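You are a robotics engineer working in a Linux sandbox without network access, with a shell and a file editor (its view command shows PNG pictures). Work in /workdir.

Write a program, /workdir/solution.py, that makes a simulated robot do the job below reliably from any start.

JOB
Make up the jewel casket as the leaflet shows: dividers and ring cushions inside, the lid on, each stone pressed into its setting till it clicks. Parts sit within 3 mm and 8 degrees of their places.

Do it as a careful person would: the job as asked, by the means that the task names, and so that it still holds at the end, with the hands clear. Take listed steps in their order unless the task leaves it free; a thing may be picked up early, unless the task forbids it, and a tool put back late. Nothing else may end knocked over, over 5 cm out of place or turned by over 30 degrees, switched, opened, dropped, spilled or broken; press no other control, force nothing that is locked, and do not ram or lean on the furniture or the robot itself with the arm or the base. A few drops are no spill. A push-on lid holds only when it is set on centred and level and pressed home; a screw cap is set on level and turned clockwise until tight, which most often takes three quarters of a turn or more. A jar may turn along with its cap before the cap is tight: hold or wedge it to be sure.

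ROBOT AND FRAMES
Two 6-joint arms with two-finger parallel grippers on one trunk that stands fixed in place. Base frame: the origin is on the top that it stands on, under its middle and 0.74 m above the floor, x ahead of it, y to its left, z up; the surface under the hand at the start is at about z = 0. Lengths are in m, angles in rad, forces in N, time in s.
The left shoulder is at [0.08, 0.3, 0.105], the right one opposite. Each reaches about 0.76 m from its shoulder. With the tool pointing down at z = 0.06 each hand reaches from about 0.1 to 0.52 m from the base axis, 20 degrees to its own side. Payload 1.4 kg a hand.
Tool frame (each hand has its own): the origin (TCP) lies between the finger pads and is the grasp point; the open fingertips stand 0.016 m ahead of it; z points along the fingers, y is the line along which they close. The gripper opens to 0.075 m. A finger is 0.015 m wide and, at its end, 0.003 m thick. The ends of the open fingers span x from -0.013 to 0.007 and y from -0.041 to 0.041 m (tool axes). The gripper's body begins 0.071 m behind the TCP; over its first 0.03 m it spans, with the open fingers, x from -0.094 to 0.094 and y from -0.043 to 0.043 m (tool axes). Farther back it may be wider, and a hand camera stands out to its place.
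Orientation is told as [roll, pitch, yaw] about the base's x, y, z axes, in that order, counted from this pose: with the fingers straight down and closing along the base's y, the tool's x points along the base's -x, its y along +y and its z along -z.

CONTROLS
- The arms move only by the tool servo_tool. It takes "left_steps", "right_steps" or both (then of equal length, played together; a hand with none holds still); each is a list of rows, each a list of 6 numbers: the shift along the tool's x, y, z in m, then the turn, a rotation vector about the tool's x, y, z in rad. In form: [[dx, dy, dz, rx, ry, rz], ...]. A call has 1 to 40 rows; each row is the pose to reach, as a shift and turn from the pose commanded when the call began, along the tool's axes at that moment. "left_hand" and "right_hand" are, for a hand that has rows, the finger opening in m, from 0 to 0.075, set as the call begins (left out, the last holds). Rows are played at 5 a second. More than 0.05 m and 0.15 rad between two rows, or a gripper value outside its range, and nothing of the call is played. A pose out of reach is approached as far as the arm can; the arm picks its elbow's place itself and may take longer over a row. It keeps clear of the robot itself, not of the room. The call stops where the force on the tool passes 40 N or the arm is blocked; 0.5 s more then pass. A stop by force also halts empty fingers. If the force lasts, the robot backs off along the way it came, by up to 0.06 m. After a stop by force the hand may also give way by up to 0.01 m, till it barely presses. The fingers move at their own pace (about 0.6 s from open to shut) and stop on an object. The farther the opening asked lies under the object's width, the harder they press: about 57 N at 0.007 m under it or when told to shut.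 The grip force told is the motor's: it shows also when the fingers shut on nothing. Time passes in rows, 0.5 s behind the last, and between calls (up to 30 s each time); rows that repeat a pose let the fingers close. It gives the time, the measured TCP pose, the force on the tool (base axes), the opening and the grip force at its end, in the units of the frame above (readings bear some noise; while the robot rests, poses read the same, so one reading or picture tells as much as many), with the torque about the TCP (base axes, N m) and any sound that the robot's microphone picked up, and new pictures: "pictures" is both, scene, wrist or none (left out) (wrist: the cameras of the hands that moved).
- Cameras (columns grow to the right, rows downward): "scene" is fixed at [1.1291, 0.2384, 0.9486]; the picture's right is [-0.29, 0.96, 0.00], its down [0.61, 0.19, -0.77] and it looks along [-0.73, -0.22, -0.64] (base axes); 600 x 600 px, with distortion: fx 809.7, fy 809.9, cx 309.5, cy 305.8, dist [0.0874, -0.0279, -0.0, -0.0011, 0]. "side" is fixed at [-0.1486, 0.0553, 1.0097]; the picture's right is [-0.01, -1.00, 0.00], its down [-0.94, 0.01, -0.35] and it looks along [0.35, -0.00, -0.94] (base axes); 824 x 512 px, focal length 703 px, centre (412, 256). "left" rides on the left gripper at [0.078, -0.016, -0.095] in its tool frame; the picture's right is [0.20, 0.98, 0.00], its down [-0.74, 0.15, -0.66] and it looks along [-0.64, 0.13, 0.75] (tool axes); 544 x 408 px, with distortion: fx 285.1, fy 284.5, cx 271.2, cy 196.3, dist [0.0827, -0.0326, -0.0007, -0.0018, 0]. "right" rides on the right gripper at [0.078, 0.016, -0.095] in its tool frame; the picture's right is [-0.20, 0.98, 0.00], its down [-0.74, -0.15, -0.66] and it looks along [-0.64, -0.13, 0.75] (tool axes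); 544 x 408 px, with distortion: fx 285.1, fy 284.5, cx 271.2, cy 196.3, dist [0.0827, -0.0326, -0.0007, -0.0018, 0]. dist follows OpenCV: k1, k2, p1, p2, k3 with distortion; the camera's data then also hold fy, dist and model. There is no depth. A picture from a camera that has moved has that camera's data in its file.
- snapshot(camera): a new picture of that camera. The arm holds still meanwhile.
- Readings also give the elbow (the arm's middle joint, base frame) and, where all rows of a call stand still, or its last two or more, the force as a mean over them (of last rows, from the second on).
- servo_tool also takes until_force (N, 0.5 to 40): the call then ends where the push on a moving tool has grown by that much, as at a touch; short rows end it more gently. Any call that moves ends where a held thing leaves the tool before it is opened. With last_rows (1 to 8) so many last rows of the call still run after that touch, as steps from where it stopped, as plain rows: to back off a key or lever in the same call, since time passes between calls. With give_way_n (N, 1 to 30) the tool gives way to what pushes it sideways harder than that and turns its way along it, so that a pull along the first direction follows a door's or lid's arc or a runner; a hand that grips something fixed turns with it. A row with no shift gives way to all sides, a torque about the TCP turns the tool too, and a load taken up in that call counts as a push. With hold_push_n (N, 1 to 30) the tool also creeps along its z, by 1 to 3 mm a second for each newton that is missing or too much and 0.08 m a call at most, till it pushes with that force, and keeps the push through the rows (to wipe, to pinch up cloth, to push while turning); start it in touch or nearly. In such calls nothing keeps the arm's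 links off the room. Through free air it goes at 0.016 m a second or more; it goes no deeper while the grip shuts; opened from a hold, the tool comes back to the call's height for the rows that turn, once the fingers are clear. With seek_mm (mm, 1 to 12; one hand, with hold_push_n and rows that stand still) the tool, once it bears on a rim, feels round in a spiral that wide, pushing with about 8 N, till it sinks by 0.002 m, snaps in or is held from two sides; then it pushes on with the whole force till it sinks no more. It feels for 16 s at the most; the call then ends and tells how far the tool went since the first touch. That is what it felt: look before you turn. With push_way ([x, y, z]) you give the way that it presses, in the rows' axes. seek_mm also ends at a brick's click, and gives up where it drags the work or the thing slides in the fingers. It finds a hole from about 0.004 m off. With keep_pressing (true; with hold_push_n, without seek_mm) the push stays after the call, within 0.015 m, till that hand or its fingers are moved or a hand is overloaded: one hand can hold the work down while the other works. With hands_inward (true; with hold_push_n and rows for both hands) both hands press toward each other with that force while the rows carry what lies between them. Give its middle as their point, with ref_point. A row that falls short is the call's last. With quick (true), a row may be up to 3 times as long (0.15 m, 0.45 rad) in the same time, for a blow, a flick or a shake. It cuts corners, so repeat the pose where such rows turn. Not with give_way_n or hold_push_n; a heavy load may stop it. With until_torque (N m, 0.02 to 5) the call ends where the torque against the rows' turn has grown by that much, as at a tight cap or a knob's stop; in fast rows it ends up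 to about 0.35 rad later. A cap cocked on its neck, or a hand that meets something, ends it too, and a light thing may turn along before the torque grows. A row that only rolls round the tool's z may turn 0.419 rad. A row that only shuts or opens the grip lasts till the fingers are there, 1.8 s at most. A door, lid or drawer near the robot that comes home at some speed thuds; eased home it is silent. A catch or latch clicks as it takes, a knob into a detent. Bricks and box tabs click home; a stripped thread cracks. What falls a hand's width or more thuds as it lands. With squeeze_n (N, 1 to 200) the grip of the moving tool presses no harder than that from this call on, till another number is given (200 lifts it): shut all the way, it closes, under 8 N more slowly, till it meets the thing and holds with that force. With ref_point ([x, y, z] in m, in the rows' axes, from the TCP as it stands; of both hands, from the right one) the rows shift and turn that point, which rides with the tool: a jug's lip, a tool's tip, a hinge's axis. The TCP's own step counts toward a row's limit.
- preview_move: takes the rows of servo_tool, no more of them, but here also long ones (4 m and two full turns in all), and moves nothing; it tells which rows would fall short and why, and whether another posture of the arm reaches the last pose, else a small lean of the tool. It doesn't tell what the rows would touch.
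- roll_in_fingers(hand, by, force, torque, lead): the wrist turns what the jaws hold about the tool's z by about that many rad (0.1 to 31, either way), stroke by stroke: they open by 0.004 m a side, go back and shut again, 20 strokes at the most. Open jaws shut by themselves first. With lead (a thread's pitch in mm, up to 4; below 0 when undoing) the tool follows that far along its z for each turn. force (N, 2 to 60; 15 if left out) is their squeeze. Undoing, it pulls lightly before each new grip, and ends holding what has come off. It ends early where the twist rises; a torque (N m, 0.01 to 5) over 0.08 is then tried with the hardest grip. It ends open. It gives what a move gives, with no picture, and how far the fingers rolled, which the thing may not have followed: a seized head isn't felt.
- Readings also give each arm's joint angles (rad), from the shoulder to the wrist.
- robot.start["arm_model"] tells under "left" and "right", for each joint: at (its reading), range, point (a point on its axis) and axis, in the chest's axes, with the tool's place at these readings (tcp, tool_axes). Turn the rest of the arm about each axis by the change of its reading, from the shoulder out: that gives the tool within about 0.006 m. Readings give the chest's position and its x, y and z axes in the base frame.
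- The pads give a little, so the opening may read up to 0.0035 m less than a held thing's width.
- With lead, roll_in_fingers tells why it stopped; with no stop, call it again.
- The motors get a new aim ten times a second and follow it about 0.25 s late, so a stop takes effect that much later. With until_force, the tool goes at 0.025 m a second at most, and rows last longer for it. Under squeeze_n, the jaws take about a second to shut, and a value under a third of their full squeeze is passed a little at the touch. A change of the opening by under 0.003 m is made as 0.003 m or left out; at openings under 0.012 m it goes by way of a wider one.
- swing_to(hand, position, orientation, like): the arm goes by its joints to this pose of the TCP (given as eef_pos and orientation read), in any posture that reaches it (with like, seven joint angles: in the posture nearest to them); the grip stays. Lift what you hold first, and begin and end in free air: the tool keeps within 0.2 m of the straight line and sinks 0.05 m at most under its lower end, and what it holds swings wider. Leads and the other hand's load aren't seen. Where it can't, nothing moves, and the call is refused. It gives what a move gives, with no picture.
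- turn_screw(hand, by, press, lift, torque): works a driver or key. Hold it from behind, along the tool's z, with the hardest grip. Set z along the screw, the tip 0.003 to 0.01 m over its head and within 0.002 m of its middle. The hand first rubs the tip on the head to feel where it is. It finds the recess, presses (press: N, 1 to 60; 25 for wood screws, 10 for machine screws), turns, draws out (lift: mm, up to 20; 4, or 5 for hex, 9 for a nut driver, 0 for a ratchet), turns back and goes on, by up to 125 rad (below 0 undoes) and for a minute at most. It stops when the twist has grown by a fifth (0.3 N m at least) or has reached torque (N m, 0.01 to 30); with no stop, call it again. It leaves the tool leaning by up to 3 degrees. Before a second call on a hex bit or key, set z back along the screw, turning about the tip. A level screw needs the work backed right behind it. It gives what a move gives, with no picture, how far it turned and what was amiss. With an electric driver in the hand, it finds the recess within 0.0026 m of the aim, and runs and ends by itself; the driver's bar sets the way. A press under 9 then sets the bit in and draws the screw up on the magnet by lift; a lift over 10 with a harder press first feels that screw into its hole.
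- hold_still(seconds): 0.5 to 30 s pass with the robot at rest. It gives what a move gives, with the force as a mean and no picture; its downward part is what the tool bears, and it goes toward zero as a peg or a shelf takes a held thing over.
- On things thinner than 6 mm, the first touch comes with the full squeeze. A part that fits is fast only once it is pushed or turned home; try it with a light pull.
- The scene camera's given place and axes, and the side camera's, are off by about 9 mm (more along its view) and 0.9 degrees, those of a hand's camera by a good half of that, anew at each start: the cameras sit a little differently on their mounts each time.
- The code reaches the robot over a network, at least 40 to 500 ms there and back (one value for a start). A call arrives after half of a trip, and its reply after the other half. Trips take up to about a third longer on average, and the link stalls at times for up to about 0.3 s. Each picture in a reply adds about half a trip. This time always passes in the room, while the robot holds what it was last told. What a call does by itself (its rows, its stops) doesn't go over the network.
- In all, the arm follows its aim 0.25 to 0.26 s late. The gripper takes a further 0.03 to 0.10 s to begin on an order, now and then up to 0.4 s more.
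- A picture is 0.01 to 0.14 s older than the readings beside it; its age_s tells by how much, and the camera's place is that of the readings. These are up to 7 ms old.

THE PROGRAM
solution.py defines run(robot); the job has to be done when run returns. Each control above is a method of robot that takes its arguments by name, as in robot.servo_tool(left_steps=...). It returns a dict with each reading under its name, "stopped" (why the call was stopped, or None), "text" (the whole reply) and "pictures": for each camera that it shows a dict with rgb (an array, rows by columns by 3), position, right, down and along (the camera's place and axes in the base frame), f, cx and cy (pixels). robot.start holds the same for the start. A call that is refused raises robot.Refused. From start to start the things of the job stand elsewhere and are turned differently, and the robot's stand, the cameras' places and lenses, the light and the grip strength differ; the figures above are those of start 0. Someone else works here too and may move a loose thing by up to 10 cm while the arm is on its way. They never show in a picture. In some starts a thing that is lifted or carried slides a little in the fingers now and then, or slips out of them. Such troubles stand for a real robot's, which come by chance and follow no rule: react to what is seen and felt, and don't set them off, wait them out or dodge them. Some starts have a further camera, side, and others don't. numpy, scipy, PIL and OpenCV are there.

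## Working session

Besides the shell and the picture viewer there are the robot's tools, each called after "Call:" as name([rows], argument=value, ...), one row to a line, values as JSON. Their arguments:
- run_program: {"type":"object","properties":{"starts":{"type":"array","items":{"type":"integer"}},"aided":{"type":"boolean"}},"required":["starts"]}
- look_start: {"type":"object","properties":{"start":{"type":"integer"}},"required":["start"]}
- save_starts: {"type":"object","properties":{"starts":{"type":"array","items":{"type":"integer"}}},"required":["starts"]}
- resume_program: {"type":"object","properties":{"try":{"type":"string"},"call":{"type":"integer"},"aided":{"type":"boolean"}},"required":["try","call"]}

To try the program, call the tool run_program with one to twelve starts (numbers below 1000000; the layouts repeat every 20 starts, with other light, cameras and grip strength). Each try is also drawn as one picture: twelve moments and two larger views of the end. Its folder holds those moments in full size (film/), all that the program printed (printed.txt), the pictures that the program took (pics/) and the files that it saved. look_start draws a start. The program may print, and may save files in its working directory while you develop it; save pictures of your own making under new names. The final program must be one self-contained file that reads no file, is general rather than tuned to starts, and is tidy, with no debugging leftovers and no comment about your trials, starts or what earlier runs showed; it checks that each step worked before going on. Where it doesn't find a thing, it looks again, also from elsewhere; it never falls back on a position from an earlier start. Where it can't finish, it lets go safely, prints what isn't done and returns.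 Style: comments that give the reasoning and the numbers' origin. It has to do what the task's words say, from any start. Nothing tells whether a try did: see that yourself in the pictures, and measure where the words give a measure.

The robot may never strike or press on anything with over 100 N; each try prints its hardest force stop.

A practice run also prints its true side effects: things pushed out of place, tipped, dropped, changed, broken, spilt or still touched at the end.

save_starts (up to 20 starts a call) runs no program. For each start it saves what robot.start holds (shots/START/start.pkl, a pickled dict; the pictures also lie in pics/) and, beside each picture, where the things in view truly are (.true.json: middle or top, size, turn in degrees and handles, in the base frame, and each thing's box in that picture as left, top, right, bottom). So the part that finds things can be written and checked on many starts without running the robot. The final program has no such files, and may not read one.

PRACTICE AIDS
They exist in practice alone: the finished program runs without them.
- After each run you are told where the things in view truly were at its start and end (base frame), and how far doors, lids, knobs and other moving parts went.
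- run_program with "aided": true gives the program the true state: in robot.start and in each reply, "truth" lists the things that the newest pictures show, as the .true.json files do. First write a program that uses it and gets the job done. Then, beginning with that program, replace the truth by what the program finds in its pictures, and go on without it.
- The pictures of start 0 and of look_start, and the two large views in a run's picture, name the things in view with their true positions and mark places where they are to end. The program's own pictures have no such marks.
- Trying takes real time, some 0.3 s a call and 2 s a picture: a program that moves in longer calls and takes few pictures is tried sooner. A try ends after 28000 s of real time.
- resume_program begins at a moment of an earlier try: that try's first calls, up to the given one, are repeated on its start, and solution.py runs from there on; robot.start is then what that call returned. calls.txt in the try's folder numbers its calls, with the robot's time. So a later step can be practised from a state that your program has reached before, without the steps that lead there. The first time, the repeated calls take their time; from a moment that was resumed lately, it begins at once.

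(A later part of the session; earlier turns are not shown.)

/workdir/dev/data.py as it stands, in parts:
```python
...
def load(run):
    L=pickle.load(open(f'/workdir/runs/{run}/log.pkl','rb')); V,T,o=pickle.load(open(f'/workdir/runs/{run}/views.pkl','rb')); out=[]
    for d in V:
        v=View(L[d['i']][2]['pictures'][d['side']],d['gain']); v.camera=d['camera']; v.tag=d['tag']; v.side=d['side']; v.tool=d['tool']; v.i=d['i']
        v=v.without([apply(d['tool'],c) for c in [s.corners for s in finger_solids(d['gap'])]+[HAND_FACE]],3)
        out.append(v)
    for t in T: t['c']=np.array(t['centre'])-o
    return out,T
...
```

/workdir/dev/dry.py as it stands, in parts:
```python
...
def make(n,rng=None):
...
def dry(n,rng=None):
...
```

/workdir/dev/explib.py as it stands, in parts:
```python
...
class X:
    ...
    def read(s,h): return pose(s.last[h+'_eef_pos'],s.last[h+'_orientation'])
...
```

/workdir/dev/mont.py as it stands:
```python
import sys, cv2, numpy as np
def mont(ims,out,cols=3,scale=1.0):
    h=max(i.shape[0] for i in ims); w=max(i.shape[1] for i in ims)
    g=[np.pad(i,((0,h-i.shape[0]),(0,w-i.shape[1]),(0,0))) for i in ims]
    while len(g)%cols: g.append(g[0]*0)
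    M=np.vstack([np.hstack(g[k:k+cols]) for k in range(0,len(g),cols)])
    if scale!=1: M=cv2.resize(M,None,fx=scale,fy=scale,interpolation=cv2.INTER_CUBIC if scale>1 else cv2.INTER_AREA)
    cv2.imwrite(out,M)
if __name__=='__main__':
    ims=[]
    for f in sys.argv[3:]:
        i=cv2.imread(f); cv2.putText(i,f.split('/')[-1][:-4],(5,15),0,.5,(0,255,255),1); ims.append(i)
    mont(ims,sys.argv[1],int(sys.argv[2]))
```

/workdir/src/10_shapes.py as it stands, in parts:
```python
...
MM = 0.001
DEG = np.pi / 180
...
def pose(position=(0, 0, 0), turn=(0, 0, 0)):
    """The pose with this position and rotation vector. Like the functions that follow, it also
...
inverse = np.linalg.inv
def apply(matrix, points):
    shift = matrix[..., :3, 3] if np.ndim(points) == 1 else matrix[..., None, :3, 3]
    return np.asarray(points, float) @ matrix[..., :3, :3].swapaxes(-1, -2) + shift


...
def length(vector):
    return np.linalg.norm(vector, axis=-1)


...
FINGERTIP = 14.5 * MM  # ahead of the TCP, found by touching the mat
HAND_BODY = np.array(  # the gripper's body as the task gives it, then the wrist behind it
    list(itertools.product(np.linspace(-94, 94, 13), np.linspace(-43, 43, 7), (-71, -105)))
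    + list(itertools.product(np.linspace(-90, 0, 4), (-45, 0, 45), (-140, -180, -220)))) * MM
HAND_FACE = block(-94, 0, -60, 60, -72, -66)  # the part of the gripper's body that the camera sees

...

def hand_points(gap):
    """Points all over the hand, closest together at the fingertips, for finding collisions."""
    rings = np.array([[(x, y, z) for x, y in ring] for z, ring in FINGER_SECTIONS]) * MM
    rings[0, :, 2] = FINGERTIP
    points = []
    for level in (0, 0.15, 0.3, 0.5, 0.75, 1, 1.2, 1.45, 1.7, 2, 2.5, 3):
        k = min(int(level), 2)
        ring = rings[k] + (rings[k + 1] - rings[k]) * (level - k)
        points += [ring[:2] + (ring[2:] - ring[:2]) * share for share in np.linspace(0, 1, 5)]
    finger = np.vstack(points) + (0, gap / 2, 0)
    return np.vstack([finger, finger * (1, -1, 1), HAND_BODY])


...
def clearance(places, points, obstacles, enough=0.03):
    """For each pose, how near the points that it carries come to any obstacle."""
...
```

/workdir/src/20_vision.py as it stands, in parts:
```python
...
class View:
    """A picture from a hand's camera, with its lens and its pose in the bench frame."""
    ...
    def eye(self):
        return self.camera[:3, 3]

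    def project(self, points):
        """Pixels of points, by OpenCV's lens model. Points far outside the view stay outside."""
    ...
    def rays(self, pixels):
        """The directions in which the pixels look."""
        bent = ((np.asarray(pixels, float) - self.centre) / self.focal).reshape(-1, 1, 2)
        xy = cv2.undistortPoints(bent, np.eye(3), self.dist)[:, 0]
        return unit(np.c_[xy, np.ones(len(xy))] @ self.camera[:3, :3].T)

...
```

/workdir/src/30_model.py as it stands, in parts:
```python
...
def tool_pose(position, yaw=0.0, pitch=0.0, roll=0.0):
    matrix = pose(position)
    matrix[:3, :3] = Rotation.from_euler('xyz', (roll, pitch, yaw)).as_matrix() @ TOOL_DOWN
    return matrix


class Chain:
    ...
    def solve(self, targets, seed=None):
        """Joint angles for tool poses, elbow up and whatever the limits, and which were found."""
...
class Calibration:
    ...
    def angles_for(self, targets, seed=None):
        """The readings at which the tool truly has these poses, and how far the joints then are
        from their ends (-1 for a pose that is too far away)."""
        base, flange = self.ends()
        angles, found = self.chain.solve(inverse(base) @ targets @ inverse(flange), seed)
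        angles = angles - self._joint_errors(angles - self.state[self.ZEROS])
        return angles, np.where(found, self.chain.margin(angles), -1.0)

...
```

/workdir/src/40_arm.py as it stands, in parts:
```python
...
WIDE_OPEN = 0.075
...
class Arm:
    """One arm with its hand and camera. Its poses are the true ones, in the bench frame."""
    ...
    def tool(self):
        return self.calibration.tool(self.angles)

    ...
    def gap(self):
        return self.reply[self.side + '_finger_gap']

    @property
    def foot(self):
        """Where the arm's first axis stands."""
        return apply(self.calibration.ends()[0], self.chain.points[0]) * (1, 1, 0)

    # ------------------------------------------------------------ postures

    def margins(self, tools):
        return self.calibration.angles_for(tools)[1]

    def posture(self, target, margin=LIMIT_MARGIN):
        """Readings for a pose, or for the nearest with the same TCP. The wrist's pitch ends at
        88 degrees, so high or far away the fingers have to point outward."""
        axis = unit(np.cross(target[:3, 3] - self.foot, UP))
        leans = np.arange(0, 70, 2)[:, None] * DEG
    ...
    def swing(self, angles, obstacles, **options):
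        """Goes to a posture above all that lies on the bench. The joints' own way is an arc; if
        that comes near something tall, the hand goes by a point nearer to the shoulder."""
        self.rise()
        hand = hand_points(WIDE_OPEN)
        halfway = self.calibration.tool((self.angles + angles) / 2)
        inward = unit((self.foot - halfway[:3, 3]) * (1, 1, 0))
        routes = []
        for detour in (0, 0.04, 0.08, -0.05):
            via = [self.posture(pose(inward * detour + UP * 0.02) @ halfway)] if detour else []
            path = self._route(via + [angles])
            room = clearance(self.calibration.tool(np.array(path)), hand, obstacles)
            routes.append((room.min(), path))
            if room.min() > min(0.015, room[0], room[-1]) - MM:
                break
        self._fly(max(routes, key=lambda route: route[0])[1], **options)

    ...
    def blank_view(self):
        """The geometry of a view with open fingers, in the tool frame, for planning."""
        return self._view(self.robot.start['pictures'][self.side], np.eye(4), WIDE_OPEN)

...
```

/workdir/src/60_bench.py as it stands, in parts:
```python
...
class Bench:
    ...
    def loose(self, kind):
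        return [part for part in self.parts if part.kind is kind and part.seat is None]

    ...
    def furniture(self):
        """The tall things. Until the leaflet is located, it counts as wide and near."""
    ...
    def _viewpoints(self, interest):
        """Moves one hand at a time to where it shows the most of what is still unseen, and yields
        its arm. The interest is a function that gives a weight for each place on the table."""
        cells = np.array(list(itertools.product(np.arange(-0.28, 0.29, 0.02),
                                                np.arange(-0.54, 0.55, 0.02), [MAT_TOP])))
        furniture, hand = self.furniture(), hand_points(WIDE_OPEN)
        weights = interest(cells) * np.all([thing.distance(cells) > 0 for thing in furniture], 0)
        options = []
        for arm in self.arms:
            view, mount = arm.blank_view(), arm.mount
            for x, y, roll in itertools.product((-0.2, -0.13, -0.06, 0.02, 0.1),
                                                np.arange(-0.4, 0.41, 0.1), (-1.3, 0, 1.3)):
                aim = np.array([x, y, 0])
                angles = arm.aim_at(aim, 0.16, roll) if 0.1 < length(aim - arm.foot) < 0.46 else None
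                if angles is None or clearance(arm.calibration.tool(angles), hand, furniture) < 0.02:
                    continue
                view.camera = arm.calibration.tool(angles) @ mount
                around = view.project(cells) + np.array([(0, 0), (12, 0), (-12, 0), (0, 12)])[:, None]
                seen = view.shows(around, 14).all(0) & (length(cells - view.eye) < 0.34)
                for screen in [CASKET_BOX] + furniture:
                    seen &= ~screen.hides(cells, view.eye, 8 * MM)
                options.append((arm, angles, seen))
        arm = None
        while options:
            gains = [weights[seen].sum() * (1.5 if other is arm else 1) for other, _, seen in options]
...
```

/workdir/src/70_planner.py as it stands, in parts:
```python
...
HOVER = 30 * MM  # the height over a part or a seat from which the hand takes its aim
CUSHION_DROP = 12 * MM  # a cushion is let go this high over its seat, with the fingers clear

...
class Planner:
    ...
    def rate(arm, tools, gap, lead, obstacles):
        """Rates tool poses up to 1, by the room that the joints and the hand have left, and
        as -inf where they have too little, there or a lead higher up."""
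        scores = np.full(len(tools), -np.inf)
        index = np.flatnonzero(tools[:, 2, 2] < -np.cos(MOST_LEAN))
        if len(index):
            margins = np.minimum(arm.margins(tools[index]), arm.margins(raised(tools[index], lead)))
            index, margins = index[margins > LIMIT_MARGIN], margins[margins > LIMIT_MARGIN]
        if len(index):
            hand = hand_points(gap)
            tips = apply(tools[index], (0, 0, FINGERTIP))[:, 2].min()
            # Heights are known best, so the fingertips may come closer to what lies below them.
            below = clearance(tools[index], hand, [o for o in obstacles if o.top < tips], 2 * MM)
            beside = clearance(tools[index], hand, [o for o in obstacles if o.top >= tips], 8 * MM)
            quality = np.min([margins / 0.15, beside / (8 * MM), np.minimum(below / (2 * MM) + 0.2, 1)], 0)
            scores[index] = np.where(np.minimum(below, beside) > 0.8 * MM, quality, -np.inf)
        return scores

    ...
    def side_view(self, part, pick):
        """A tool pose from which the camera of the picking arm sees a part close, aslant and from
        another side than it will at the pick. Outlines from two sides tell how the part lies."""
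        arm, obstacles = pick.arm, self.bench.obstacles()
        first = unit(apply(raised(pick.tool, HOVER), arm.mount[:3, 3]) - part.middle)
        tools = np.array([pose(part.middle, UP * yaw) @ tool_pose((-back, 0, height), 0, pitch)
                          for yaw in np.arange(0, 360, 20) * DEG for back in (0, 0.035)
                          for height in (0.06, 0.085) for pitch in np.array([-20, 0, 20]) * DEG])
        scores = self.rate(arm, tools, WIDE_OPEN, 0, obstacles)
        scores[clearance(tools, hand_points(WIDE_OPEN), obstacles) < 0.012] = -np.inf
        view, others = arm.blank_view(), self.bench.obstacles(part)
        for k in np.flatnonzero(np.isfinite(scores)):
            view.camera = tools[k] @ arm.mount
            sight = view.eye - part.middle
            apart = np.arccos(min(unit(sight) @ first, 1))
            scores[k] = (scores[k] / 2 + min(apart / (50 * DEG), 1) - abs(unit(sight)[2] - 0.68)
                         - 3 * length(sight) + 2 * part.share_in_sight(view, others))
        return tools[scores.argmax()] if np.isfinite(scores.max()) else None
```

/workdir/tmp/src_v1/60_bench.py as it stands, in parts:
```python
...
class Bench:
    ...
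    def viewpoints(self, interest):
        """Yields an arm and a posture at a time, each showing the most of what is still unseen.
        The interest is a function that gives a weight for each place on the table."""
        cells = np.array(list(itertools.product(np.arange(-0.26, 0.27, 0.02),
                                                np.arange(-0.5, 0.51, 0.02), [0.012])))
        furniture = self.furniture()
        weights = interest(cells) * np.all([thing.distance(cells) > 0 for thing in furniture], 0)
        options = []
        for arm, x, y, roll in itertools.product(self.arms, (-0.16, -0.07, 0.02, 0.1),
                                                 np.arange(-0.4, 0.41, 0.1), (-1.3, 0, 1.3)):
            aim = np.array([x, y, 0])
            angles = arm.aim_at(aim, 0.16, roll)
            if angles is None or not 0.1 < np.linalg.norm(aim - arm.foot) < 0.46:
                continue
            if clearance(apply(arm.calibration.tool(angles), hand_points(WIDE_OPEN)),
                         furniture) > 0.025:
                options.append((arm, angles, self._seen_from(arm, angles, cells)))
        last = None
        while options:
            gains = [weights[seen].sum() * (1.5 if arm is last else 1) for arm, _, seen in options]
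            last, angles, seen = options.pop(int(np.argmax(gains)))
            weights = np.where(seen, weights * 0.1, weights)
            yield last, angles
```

```bash
cd /workdir; cat tmp/d0.txt tmp/d1.txt; ps aux | grep dry.py | head; uptime
```

```text
0 sh:l0(0.4) sh:l0(0.4) cu:l0(1.0)>t0>l0(1.0)>t0>l0(1.0)>t0>l0(1.0)>t0>l0(1.0)>t0>FAIL cu:l0(1.0)>t0>l0(1.0)>t0>l0(1.0)>t0>l0(1.0)>t0>l0(1.0)>t0>FAIL tu:l12(0.6) tu:l0(0.5) ca:r0(0.6) ca:NOPICKFAIL am:r54(0.0)>t11>r0(1.0) 80s
1 sh:r0(0.4) sh:l6(0.3) cu:l0(1.0)>t0>l0(1.0)>t0>l0(1.0)>t0>l0(1.0)>t0>l0(1.0)>t0>FAIL cu:l0(1.0)>t0>l0(1.0)>t0>l0(1.0)>t0>l0(1.0)>t0>l0(1.0)>t0>FAIL tu:l18(-0.1) ca:r12(0.3)>t11>r0(0.6) ca:r0(0.6) 94s
2 sh:l0(0.4) sh:l0(0.4) cu:l36(0.4)>t0>l0(1.0)>t0>l0(1.0)>t0>l0(1.0)>t0>l0(1.0)>t0>FAIL cu:l0(1.0)>t0>l0(1.0)>t0>l0(1.0)>t0>l0(1.0)>t0>l0(1.0)>t0>FAIL tu:r48(0.1)>t9>r0(1.0) tu:r6(0.2) ca:l0(0.6) ca:r0(0.6) 63s
3 lo:l6(0.9) sh:l0(0.4) sh:l6(0.3) cu:l0(1.0)>t0>l0(1.0)>t0>l0(1.0)>t0>l0(1.0)>t0>l0(1.0)>t0>FAIL cu:l0(1.0)>t0>l0(1.0)>t0>l0(1.0)>t0>l0(1.0)>t0>l0(1.0)>t0>FAIL ca:r12(-0.5)>t12>r0(0.6) ca:r0(0.5) la:r0(0.0) 100s
4 sh:l0(0.4) sh:l0(0.4) cu:l0(1.0)>t0>l0(1.0)>t0>l0(1.0)>t0>l0(1.0)>t0>l0(1.0)>t0>FAIL cu:l54(0.1)>t11>l0(1.0)>t0>l0(1.0)>t0>l0(1.0)>t0>l0(1.0)>t0>FAIL ca:r0(0.6) ca:r48(-1.0)>t5>r0(0.6) la:r0(0.1) la:r138(-1.4)>t96>r48(0.2)>t9>r0(1.0) 59s
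5 sh:r0(0.4) sh:r0(0.4) cu:l0(1.0)>t0>l0(1.0)>t0>l0(1.0)>t0>l0(1.0)>t0>l0(1.0)>t0>FAIL cu:l0(1.0)>t0>l0(1.0)>t0>l0(1.0)>t0>l0(1.0)>t0>l0(1.0)>t0>FAIL tu:NOPICKFAIL tu:r0(0.6) ca:l6(-0.3) ca:r0(0.5) 80s
6 sh:l0(0.4) sh:l0(0.4) cu:l0(1.0)>t0>l0(1.0)>t0>l0(1.0)>t0>l0(1.0)>t0>l0(1.0)>t0>FAIL cu:l0(1.0)>t0>l0(1.0)>t0>l0(1.0)>t0>l0(1.0)>t0>l0(1.0)>t0>FAIL ca:r48(-1.3)>t6>r0(0.6) ca:r0(0.6) 66s
7 sh:r0(0.4) sh:r0(0.4) cu:r0(1.0)>t0>r0(1.0)>t0>r0(1.0)>t0>r0(1.0)>t0>r0(1.0)>t0>FAIL cu:l0(1.0)>t0>l0(1.0)>t0>l0(1.0)>t0>l0(1.0)>t0>l0(1.0)>t0>FAIL tu:r78(-0.3)>t90>r48(0.1)>t5>r0(1.0) ca:r12(0.2) ca:r0(0.5) la:r0(0.2) 74s
8 sh:l0(0.4) sh:l0(0.4) cu:l0(1.0)>t0>l0(0.7)>t0>l0(0.7)>t0>l0(0.7)>t0>l0(0.7)>t0>FAIL cu:l0(1.0)>t0>l0(1.0)>t0>l0(1.0)>t0>l0(1.0)>t0>l0(1.0)>t0>FAIL tu:r0(0.3) ca:r0(0.6) ca:r0(0.6) 74s
9 sh:l0(0.4) sh:l0(0.4) cu:l0(1.0)>t0>l0(1.0)>t0>l0(1.0)>t0>l0(1.0)>t0>l0(1.0)>t0>FAIL cu:l0(1.0)>t0>l0(1.0)>t0>l0(1.0)>t0>l0(1.0)>t0>l0(1.0)>t0>FAIL tu:l6(0.6) ca:l0(0.6) ca:r12(0.2) 108s
10 sh:r0(0.4) sh:l6(0.3) cu:l0(1.0)>t0>l0(1.0)>t0>l0(1.0)>t0>l0(1.0)>t0>l0(1.0)>t0>FAIL cu:l20(0.3)>t19>l0(1.0)>t0>l0(1.0)>t0>l0(1.0)>t0>l0(1.0)>t0>FAIL tu:r12(0.3)>t12>r0(1.0) tu:r54(-0.0)>t12>r0(1.0) ca:r0(0.5) ca:r0(0.6) la:r0(-0.1) am:r138(-1.5)>t95>r48(0.2)>t9>r0(1.0) 103s
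11 sh:r0(0.4) sh:r0(0.4) cu:r0(1.0)>t0>r0(0.8)>t0>r0(0.8)>t0>r0(0.8)>t0>r0(0.8)>t0>FAIL cu:l0(1.0)>t0>l0(1.0)>t0>l0(1.0)>t0>l0(1.0)>t0>l0(1.0)>t0>FAIL tu:r18(-0.5) ca:r48(-0.3)>t6>r0(0.6) ca:r0(0.6) 90s
12 sh:l0(0.4) sh:l0(0.4) cu:l0(1.0)>t0>l0(1.0)>t0>l0(1.0)>t0>l0(1.0)>t0>l0(1.0)>t0>FAIL cu:l0(1.0)>t0>l0(1.0)>t0>l0(1.0)>t0>l0(1.0)>t0>l0(1.0)>t0>FAIL ca:l0(0.6) ca:r22(-0.5)>t22>r0(0.6) 60s
13 sh:l0(0.4) sh:l0(0.4) cu:l0(1.0)>t0>l0(1.0)>t0>l0(1.0)>t0>l0(1.0)>t0>l0(1.0)>t0>FAIL cu:l0(1.0)>t0>l0(1.0)>t0>l0(1.0)>t0>l0(1.0)>t0>l0(1.0)>t0>FAIL tu:r12(0.7) ca:r0(0.5) ca:l0(0.6) la:r12(0.7) 44s
14 sh:r0(0.4) sh:r6(0.3) cu:l0(1.0)>t0>l0(1.0)>t0>l0(1.0)>t0>l0(1.0)>t0>l0(1.0)>t0>FAIL cu:l0(1.0)>t0>l0(1.0)>t0>l0(1.0)>t0>l0(1.0)>t0>l0(1.0)>t0>FAIL ca:r12(-0.3)>t12>r0(0.6) ca:r0(0.3) 91s
15 sh:l0(0.4) sh:l0(0.4) cu:l0(1.0)>t0>l0(1.0)>t0>l0(1.0)>t0>l0(1.0)>t0>l0(1.0)>t0>FAIL cu:l0(1.0)>t0>l0(1.0)>t0>l0(1.0)>t0>l0(1.0)>t0>l0(1.0)>t0>FAIL tu:r0(0.5) ca:r78(-0.6)>t90>r48(-0.2)>t5>r0(0.5) ca:r48(-0.2)>t5>r0(0.5) 62s
16 sh:l0(0.4) sh:l0(0.4) cu:l0(1.0)>t0>l0(1.0)>t0>l0(1.0)>t0>l0(1.0)>t0>l0(1.0)>t0>FAIL cu:l18(0.4)>t0>l0(1.0)>t0>l0(1.0)>t0>l0(1.0)>t0>l0(1.0)>t0>FAIL tu:r6(0.6) ca:r0(0.5) ca:r0(0.5) 89s
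17 sh:l0(0.4) sh:l0(0.4) cu:l0(1.0)>t0>l0(1.0)>t0>l0(1.0)>t0>l0(1.0)>t0>l0(1.0)>t0>FAIL cu:l0(1.0)>t0>l0(1.0)>t0>l0(1.0)>t0>l0(1.0)>t0>l0(1.0)>t0>FAIL ca:r0(0.6) ca:r0(0.6) la:r0(0.5) 58s
18 sh:l0(0.4) sh:l0(0.4) cu:l0(1.0)>t0>l0(1.0)>t0>l0(1.0)>t0>l0(1.0)>t0>l0(1.0)>t0>FAIL cu:l0(1.0)>t0>l0(1.0)>t0>l0(1.0)>t0>l0(1.0)>t0>l0(1.0)>t0>FAIL ca:r66(-0.9)>t24>r0(0.6) ca:r0(0.6) la:r6(0.8) 65s
19 sh:l0(0.4) sh:l0(0.4) cu:l0(0.7)>t0>l0(1.0)>t0>l0(1.0)>t0>l0(1.0)>t0>l0(1.0)>t0>FAIL cu:l0(1.0)>t0>l0(1.0)>t0>l0(1.0)>t0>l0(1.0)>t0>l0(1.0)>t0>FAIL tu:l66(-0.7)>t24>l0(1.0) tu:r90(-1.1)>t90>l54(0.0)>t12>l0(1.0) ca:l0(0.6) ca:l0(0.6) 62s
agent     3452  0.0  0.0   4320  2696 ?        S    07:50   0:00 grep dry.py
 07:50:37 up  2:18,  0 users,  load average: 0.00, 0.07, 0.39
```

```bash
cd /workdir; sed -i 's/CUSHION_DROP = 12 \* MM/CUSHION_DROP = 13 * MM/' src/70_planner.py
cat > tmp/l.py <<'E'
exec(open('/workdir/dev/dry.py').read().split("if __name__")[0])
B=make(5); a=B.arms[0]; print(a.chain.limits.T, a.foot); print(a.chain.points, a.chain.axes)
p=B.loose(TURQUOISE)[0]; p=min(B.loose(TURQUOISE),key=lambda p:length(p.middle-a.foot)); d=p.middle-a.foot; az=np.arctan2(d[1],d[0]); print(length(d[:2]))
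for yaw in range(-90,91,45):
  for pitch,roll in((0,0),(18,0),(36,0),(-18,0),(0,20),(0,-20)):
    T=pose(p.middle)@tool_pose((0,0,0),az+yaw*DEG,pitch*DEG,roll*DEG)@pose((0,0,-.012)); q,m=a.calibration.angles_for(T)
    print(yaw,pitch,roll,'m %.2f'%m,np.round(q,2),'room %.0f'%(clearance(T,hand_points(.03),B.furniture())[0]*1e3))
E
timeout 100 python3 tmp/l.py
```

```text
[[-2.583 -1.536  0.035 -1.536  0.035 -2.059]
 [ 3.019  2.059  3.054  1.536  3.107  2.059]] [-0.205 -0.202  0.   ]
[[ 0.06  -0.3    0.064]
 [ 0.075 -0.314  0.105]
 [ 0.092 -0.329  0.368]
 [ 0.278 -0.499  0.36 ]
 [ 0.308 -0.526  0.287]
 [ 0.278 -0.5    0.251]] [[ 0.     0.     1.   ]
 [ 0.675  0.738  0.   ]
 [ 0.675  0.738  0.   ]
 [ 0.675  0.738  0.   ]
 [-0.738  0.675 -0.006]
 [-0.001 -0.011 -1.   ]]
0.08561833915698203
-90 0 0 m 0.36 [-1.17 -0.71  2.7   1.15  1.57  1.1 ] room -12
-90 18 0 m 0.39 [-1.54 -0.38  2.66  1.1   1.36  0.7 ] room -12
-90 36 0 m 0.44 [-1.72  0.02  2.58  1.09  1.26  0.46] room -12
-90 -18 0 m 0.29 [-0.54 -0.75  2.69  1.24  1.88  1.73] room -12
-90 0 20 m 0.24 [-1.76 -1.09  2.82  1.23  1.27  0.54] room -42
-90 0 -20 m 0.34 [-0.99 -0.26  2.54  1.19  1.67  1.3 ] room 18
-45 0 0 m 0.41 [-0.96 -0.57  2.65  1.06  1.57  0.52] room -36
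-45 18 0 m 0.46 [-1.11 -0.17  2.53  1.08  1.46  0.35] room -37
-45 36 0 m 0.37 [-1.19  0.2   2.39  1.17  1.4   0.24] room -17
-45 -18 0 m 0.32 [-0.57 -0.92  2.73  1.12  1.82  0.88] room -37
-45 0 20 m 0.33 [-1.49 -0.64  2.72  1.06  1.22 -0.  ] room -48
-45 0 -20 m 0.41 [-0.62 -0.25  2.53  1.13  1.8   0.89] room -6
0 0 0 m 0.43 [-0.7  -0.52  2.63  1.03  1.57 -0.  ] room -36
0 18 0 m 0.45 [-0.7  -0.11  2.48  1.09  1.57 -0.  ] room -33
0 36 0 m 0.34 [-0.7   0.25  2.32  1.2   1.57 -0.  ] room 3
0 -18 0 m 0.30 [-0.7  -1.    2.75  1.06  1.57 -0.  ] room -44
0 0 20 m 0.46 [-1.14 -0.37  2.6   1.06  1.26 -0.46] room -40
0 0 -20 m 0.45 [-0.26 -0.37  2.6   1.06  1.89  0.46] room -40
45 0 0 m 0.41 [-0.44 -0.57  2.65  1.06  1.57 -0.52] room -36
45 18 0 m 0.46 [-0.28 -0.17  2.53  1.08  1.68 -0.35] room -37
45 36 0 m 0.37 [-0.2   0.2   2.39  1.17  1.74 -0.24] room -17
45 -18 0 m 0.32 [-0.82 -0.92  2.73  1.12  1.32 -0.88] room -37
45 0 20 m 0.41 [-0.77 -0.25  2.53  1.13  1.35 -0.89] room -6
45 0 -20 m 0.33 [ 0.09 -0.64  2.72  1.06  1.92  0.  ] room -48
90 0 0 m 0.36 [-0.22 -0.71  2.7   1.14  1.57 -1.1 ] room -12
90 18 0 m 0.39 [ 0.15 -0.38  2.66  1.1   1.78 -0.7 ] room -12
90 36 0 m 0.44 [ 0.33  0.02  2.58  1.09  1.88 -0.46] room -12
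90 -18 0 m 0.29 [-0.85 -0.75  2.69  1.24  1.26 -1.73] room -12
90 0 20 m 0.34 [-0.4  -0.26  2.54  1.19  1.47 -1.3 ] room 18
90 0 -20 m 0.24 [ 0.36 -1.09  2.82  1.23  1.87 -0.54] room -42
```

```bash
cd /workdir; python3 - <<'E'
import cv2,sys
sys.path.insert(0,'dev');from mont import mont
ims=[cv2.resize(cv2.imread(f'shots/{n}/pics/000_scene.png')[60:420,0:360],None,fx=1.5,fy=1.5,interpolation=cv2.INTER_CUBIC) for n in (0,5,9)]
mont(ims,'tmp/m.png',3)
E
```

```text
(no output)
```

View /workdir/tmp/m.png

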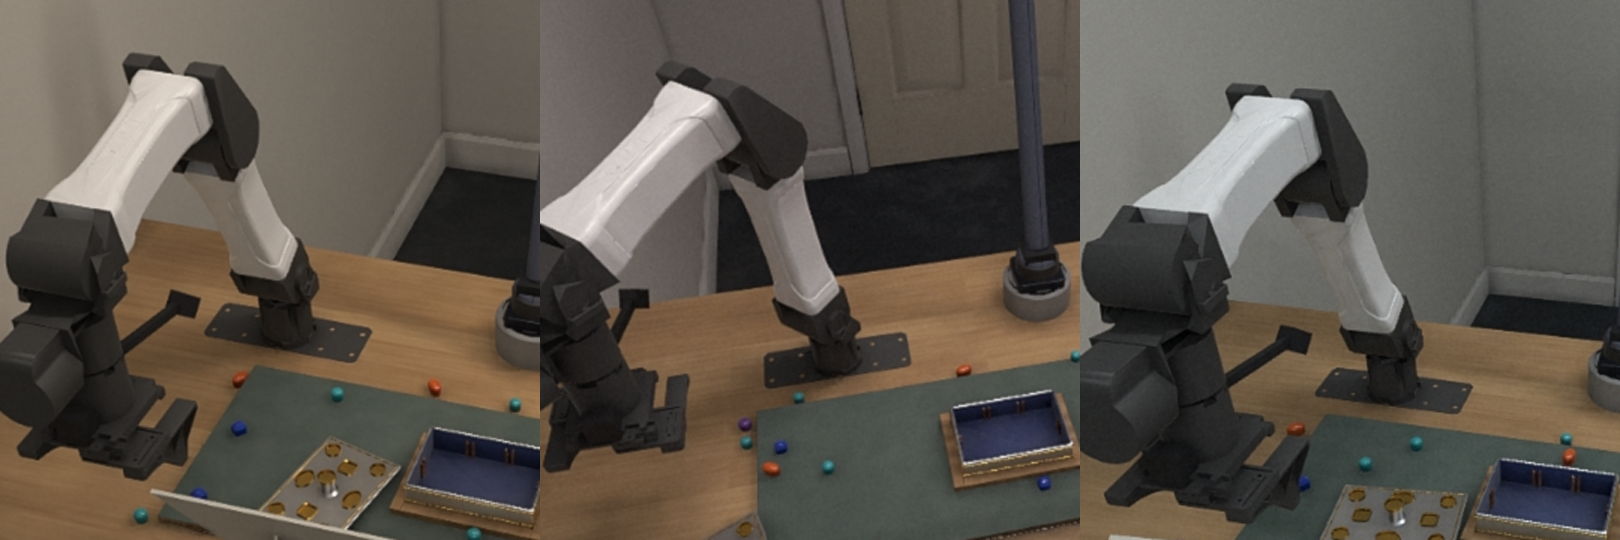

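```bash
cd /workdir; python3 - <<'E'
p='/workdir/src/10_shapes.py'; s=open(p).read()
old=s[s.index("HAND_BODY = np.array("):s.index("HAND_FACE =")]
new='''HAND_BODY = np.array(  # the gripper's body, then the wrist behind it
    list(itertools.product(np.linspace(-94, 12, 8), np.linspace(-43, 43, 7), (-71, -105)))
    + list(itertools.product(np.linspace(-90, 0, 4), (-45, 0, 45), (-140, -180, -220)))) * MM
HAND_CAMERA = np.array(  # a cube round the lens and its stalk, as counted from the lens
    list(itertools.product((-18, 0, 18), repeat=3))
    + [(-k, y, -k / 3 + z) for k in (35, 55) for y in (-18, 18) for z in (-12, 12)]) * MM
'''
s=s.replace(old,new)
s=s.replace('''def hand_points(gap):
    """Points all over the hand, closest together at the fingertips, for finding collisions."""''','''def hand_points(gap, lens):
    """Points all over the hand, closest together at the fingertips, for finding collisions."""''')
s=s.replace("finger * (1, -1, 1), HAND_BODY])","finger * (1, -1, 1), HAND_BODY, HAND_CAMERA + lens])")
open(p,'w').write(s)
p='/workdir/src/40_arm.py'; s=open(p).read()
s=s.replace("hand = hand_points(WIDE_OPEN)","hand = self.hand()")
s=s.replace('''    # ------------------------------------------------------------ postures
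''','''    def hand(self, gap=WIDE_OPEN):
        return hand_points(gap, self.mount[:3, 3])

    # ------------------------------------------------------------ postures
''')
open(p,'w').write(s)
p='/workdir/src/60_bench.py'; s=open(p).read()
s=s.replace("furniture, hand = self.furniture(), hand_points(WIDE_OPEN)","furniture = self.furniture()")
s=s.replace("view, mount = arm.blank_view(), arm.mount","view, hand = arm.blank_view(), arm.hand()").replace("arm.calibration.tool(angles) @ mount","arm.calibration.tool(angles) @ arm.mount")
open(p,'w').write(s)
p='/workdir/src/70_planner.py'; s=open(p).read()
s=s.replace("hand = hand_points(gap)","hand = arm.hand(gap)").replace("hand_points(WIDE_OPEN)","arm.hand()")
open(p,'w').write(s)
E
cat > tmp/l.py <<'E'
exec(open('/workdir/dev/common.py').read())
import json
st=pickle.load(open('shots/0/start.pkl','rb')); ims=[]
class R: start=st
for cam in ('scene','side'):
  p=st['pictures'][cam]; v=View(p,np.ones(3)); v.camera=pose(p['position']); v.camera[:3,:3]=np.c_[p['right'],p['down'],p['along']]
  for h in('right','left'):
    a=Arm(R,h); u=v.project(apply(a.tool,a.hand())); c=u.mean(0).astype(int); im=cv2.resize((255*(p['rgb'][...,::-1]/255.)**.6).astype('uint8'),None,fx=2.5,fy=2.5,interpolation=cv2.INTER_CUBIC)
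    for q in u: cv2.circle(im,tuple((q*2.5).astype(int)),1,(0,255,255),-1)
    im=cv2.copyMakeBorder(im,300,300,300,300,0); c=(c*2.5).astype(int)+300; ims.append(im[c[1]-300:c[1]+250,c[0]-220:c[0]+220])
mont(ims,'tmp/m.png',4)
E
timeout 100 python3 tmp/l.py; (timeout 250 python3 dev/dry.py 0 1 7 > tmp/d0.txt 2>&1 & timeout 250 python3 dev/dry.py 5 14 11 > tmp/d1.txt 2>&1; wait); cat tmp/d0.txt tmp/d1.txt
```

```text
0 sh:l0(0.4) sh:l0(0.4) tu:l12(0.6) tu:l0(0.5) ca:r0(0.6) ca:NOPICKFAIL am:r54(0.0)>t11>r0(1.0) 12s
1 sh:r0(0.4) sh:l6(0.3) cu:l6(0.5) cu:l0(1.0)>t0>r0(1.0) tu:l18(-0.1) ca:r0(0.6) ca:r0(0.6) 14s
7 sh:r0(0.4) sh:r0(0.4) cu:l0(1.0)>t0>r0(1.0) tu:r78(-0.3)>t90>r48(0.1)>t5>r0(1.0) ca:r6(0.3) ca:r0(0.5) la:r0(0.2) 20s
5 sh:r0(0.4) sh:r0(0.4) cu:l6(0.6) tu:r42(-1.0)>t0>r0(1.0) tu:r0(0.6) ca:l6(-0.3) ca:r0(0.5) 9s
14 sh:r0(0.4) sh:r6(0.3) cu:l6(0.5) cu:l0(1.0)>t0>r0(1.0) ca:r0(0.6) ca:r0(0.3) 13s
11 sh:r0(0.4) sh:r0(0.4) cu:l0(1.0)>t0>r0(1.0) tu:r12(0.0) ca:r48(-0.3)>t6>r0(0.6) ca:r0(0.6) 14s
```

View /workdir/tmp/m.png

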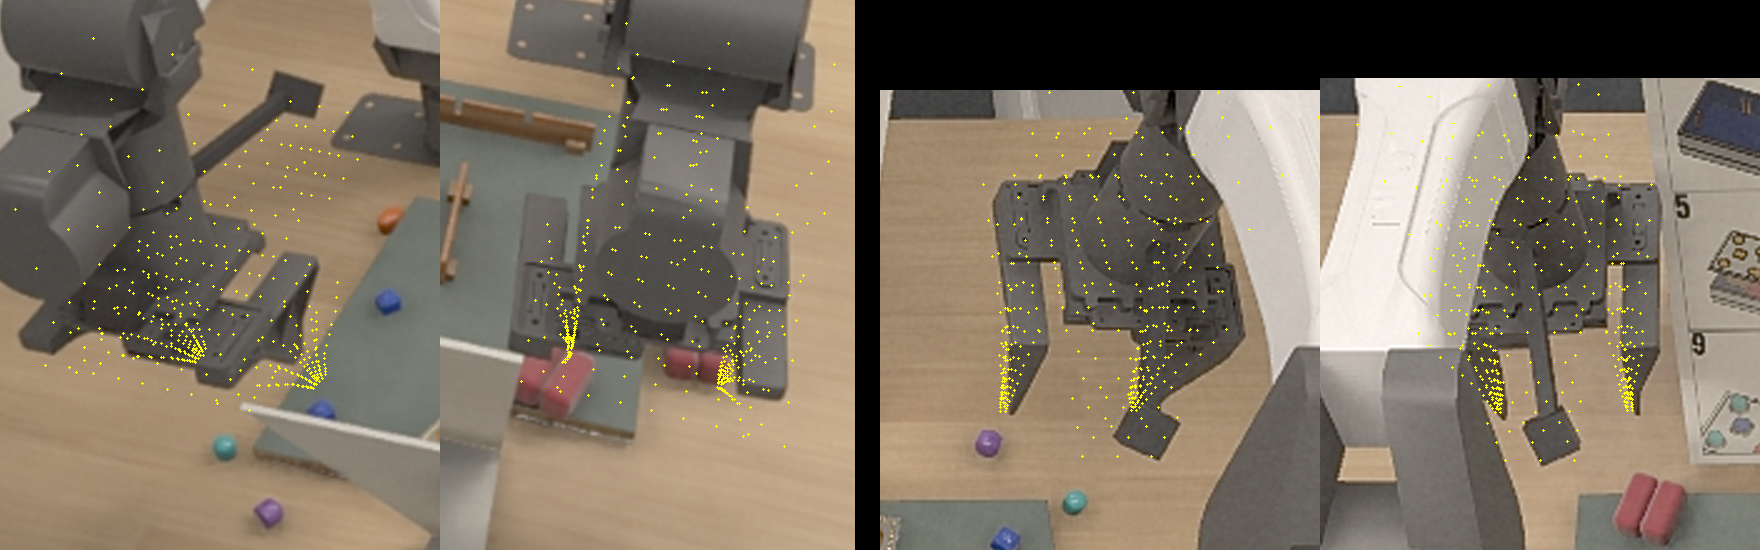

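```bash
cd /workdir; cat > tmp/l.py <<'E'
exec(open('/workdir/dev/common.py').read())
st=pickle.load(open('shots/0/start.pkl','rb'))
class R: start=st
a=Arm(R,'right'); A=np.zeros((3,3)); b=np.zeros(3)
for cam,px in (('scene',(299,93)),('side',(1148-880,430))):
    p=st['pictures'][cam]; v=View(p,np.ones(3)); v.camera=pose(p['position']); v.camera[:3,:3]=np.c_[p['right'],p['down'],p['along']]
    c=v.project(apply(a.tool,a.hand())).mean(0).astype(int); u=((c*2.5).astype(int)+np.array(px)-[220,300])/2.5
    r=v.rays(u[None])[0]; M=np.eye(3)-np.outer(r,r); A+=M; b+=M@v.eye
X=np.linalg.solve(A,b); print(apply(inverse(a.tool),X)*1e3, a.mount[:3,3]*1e3)
E
timeout 100 python3 tmp/l.py
```

```text
[ 100.264    7.058 -114.274] [ 77.403  15.686 -95.424]
```

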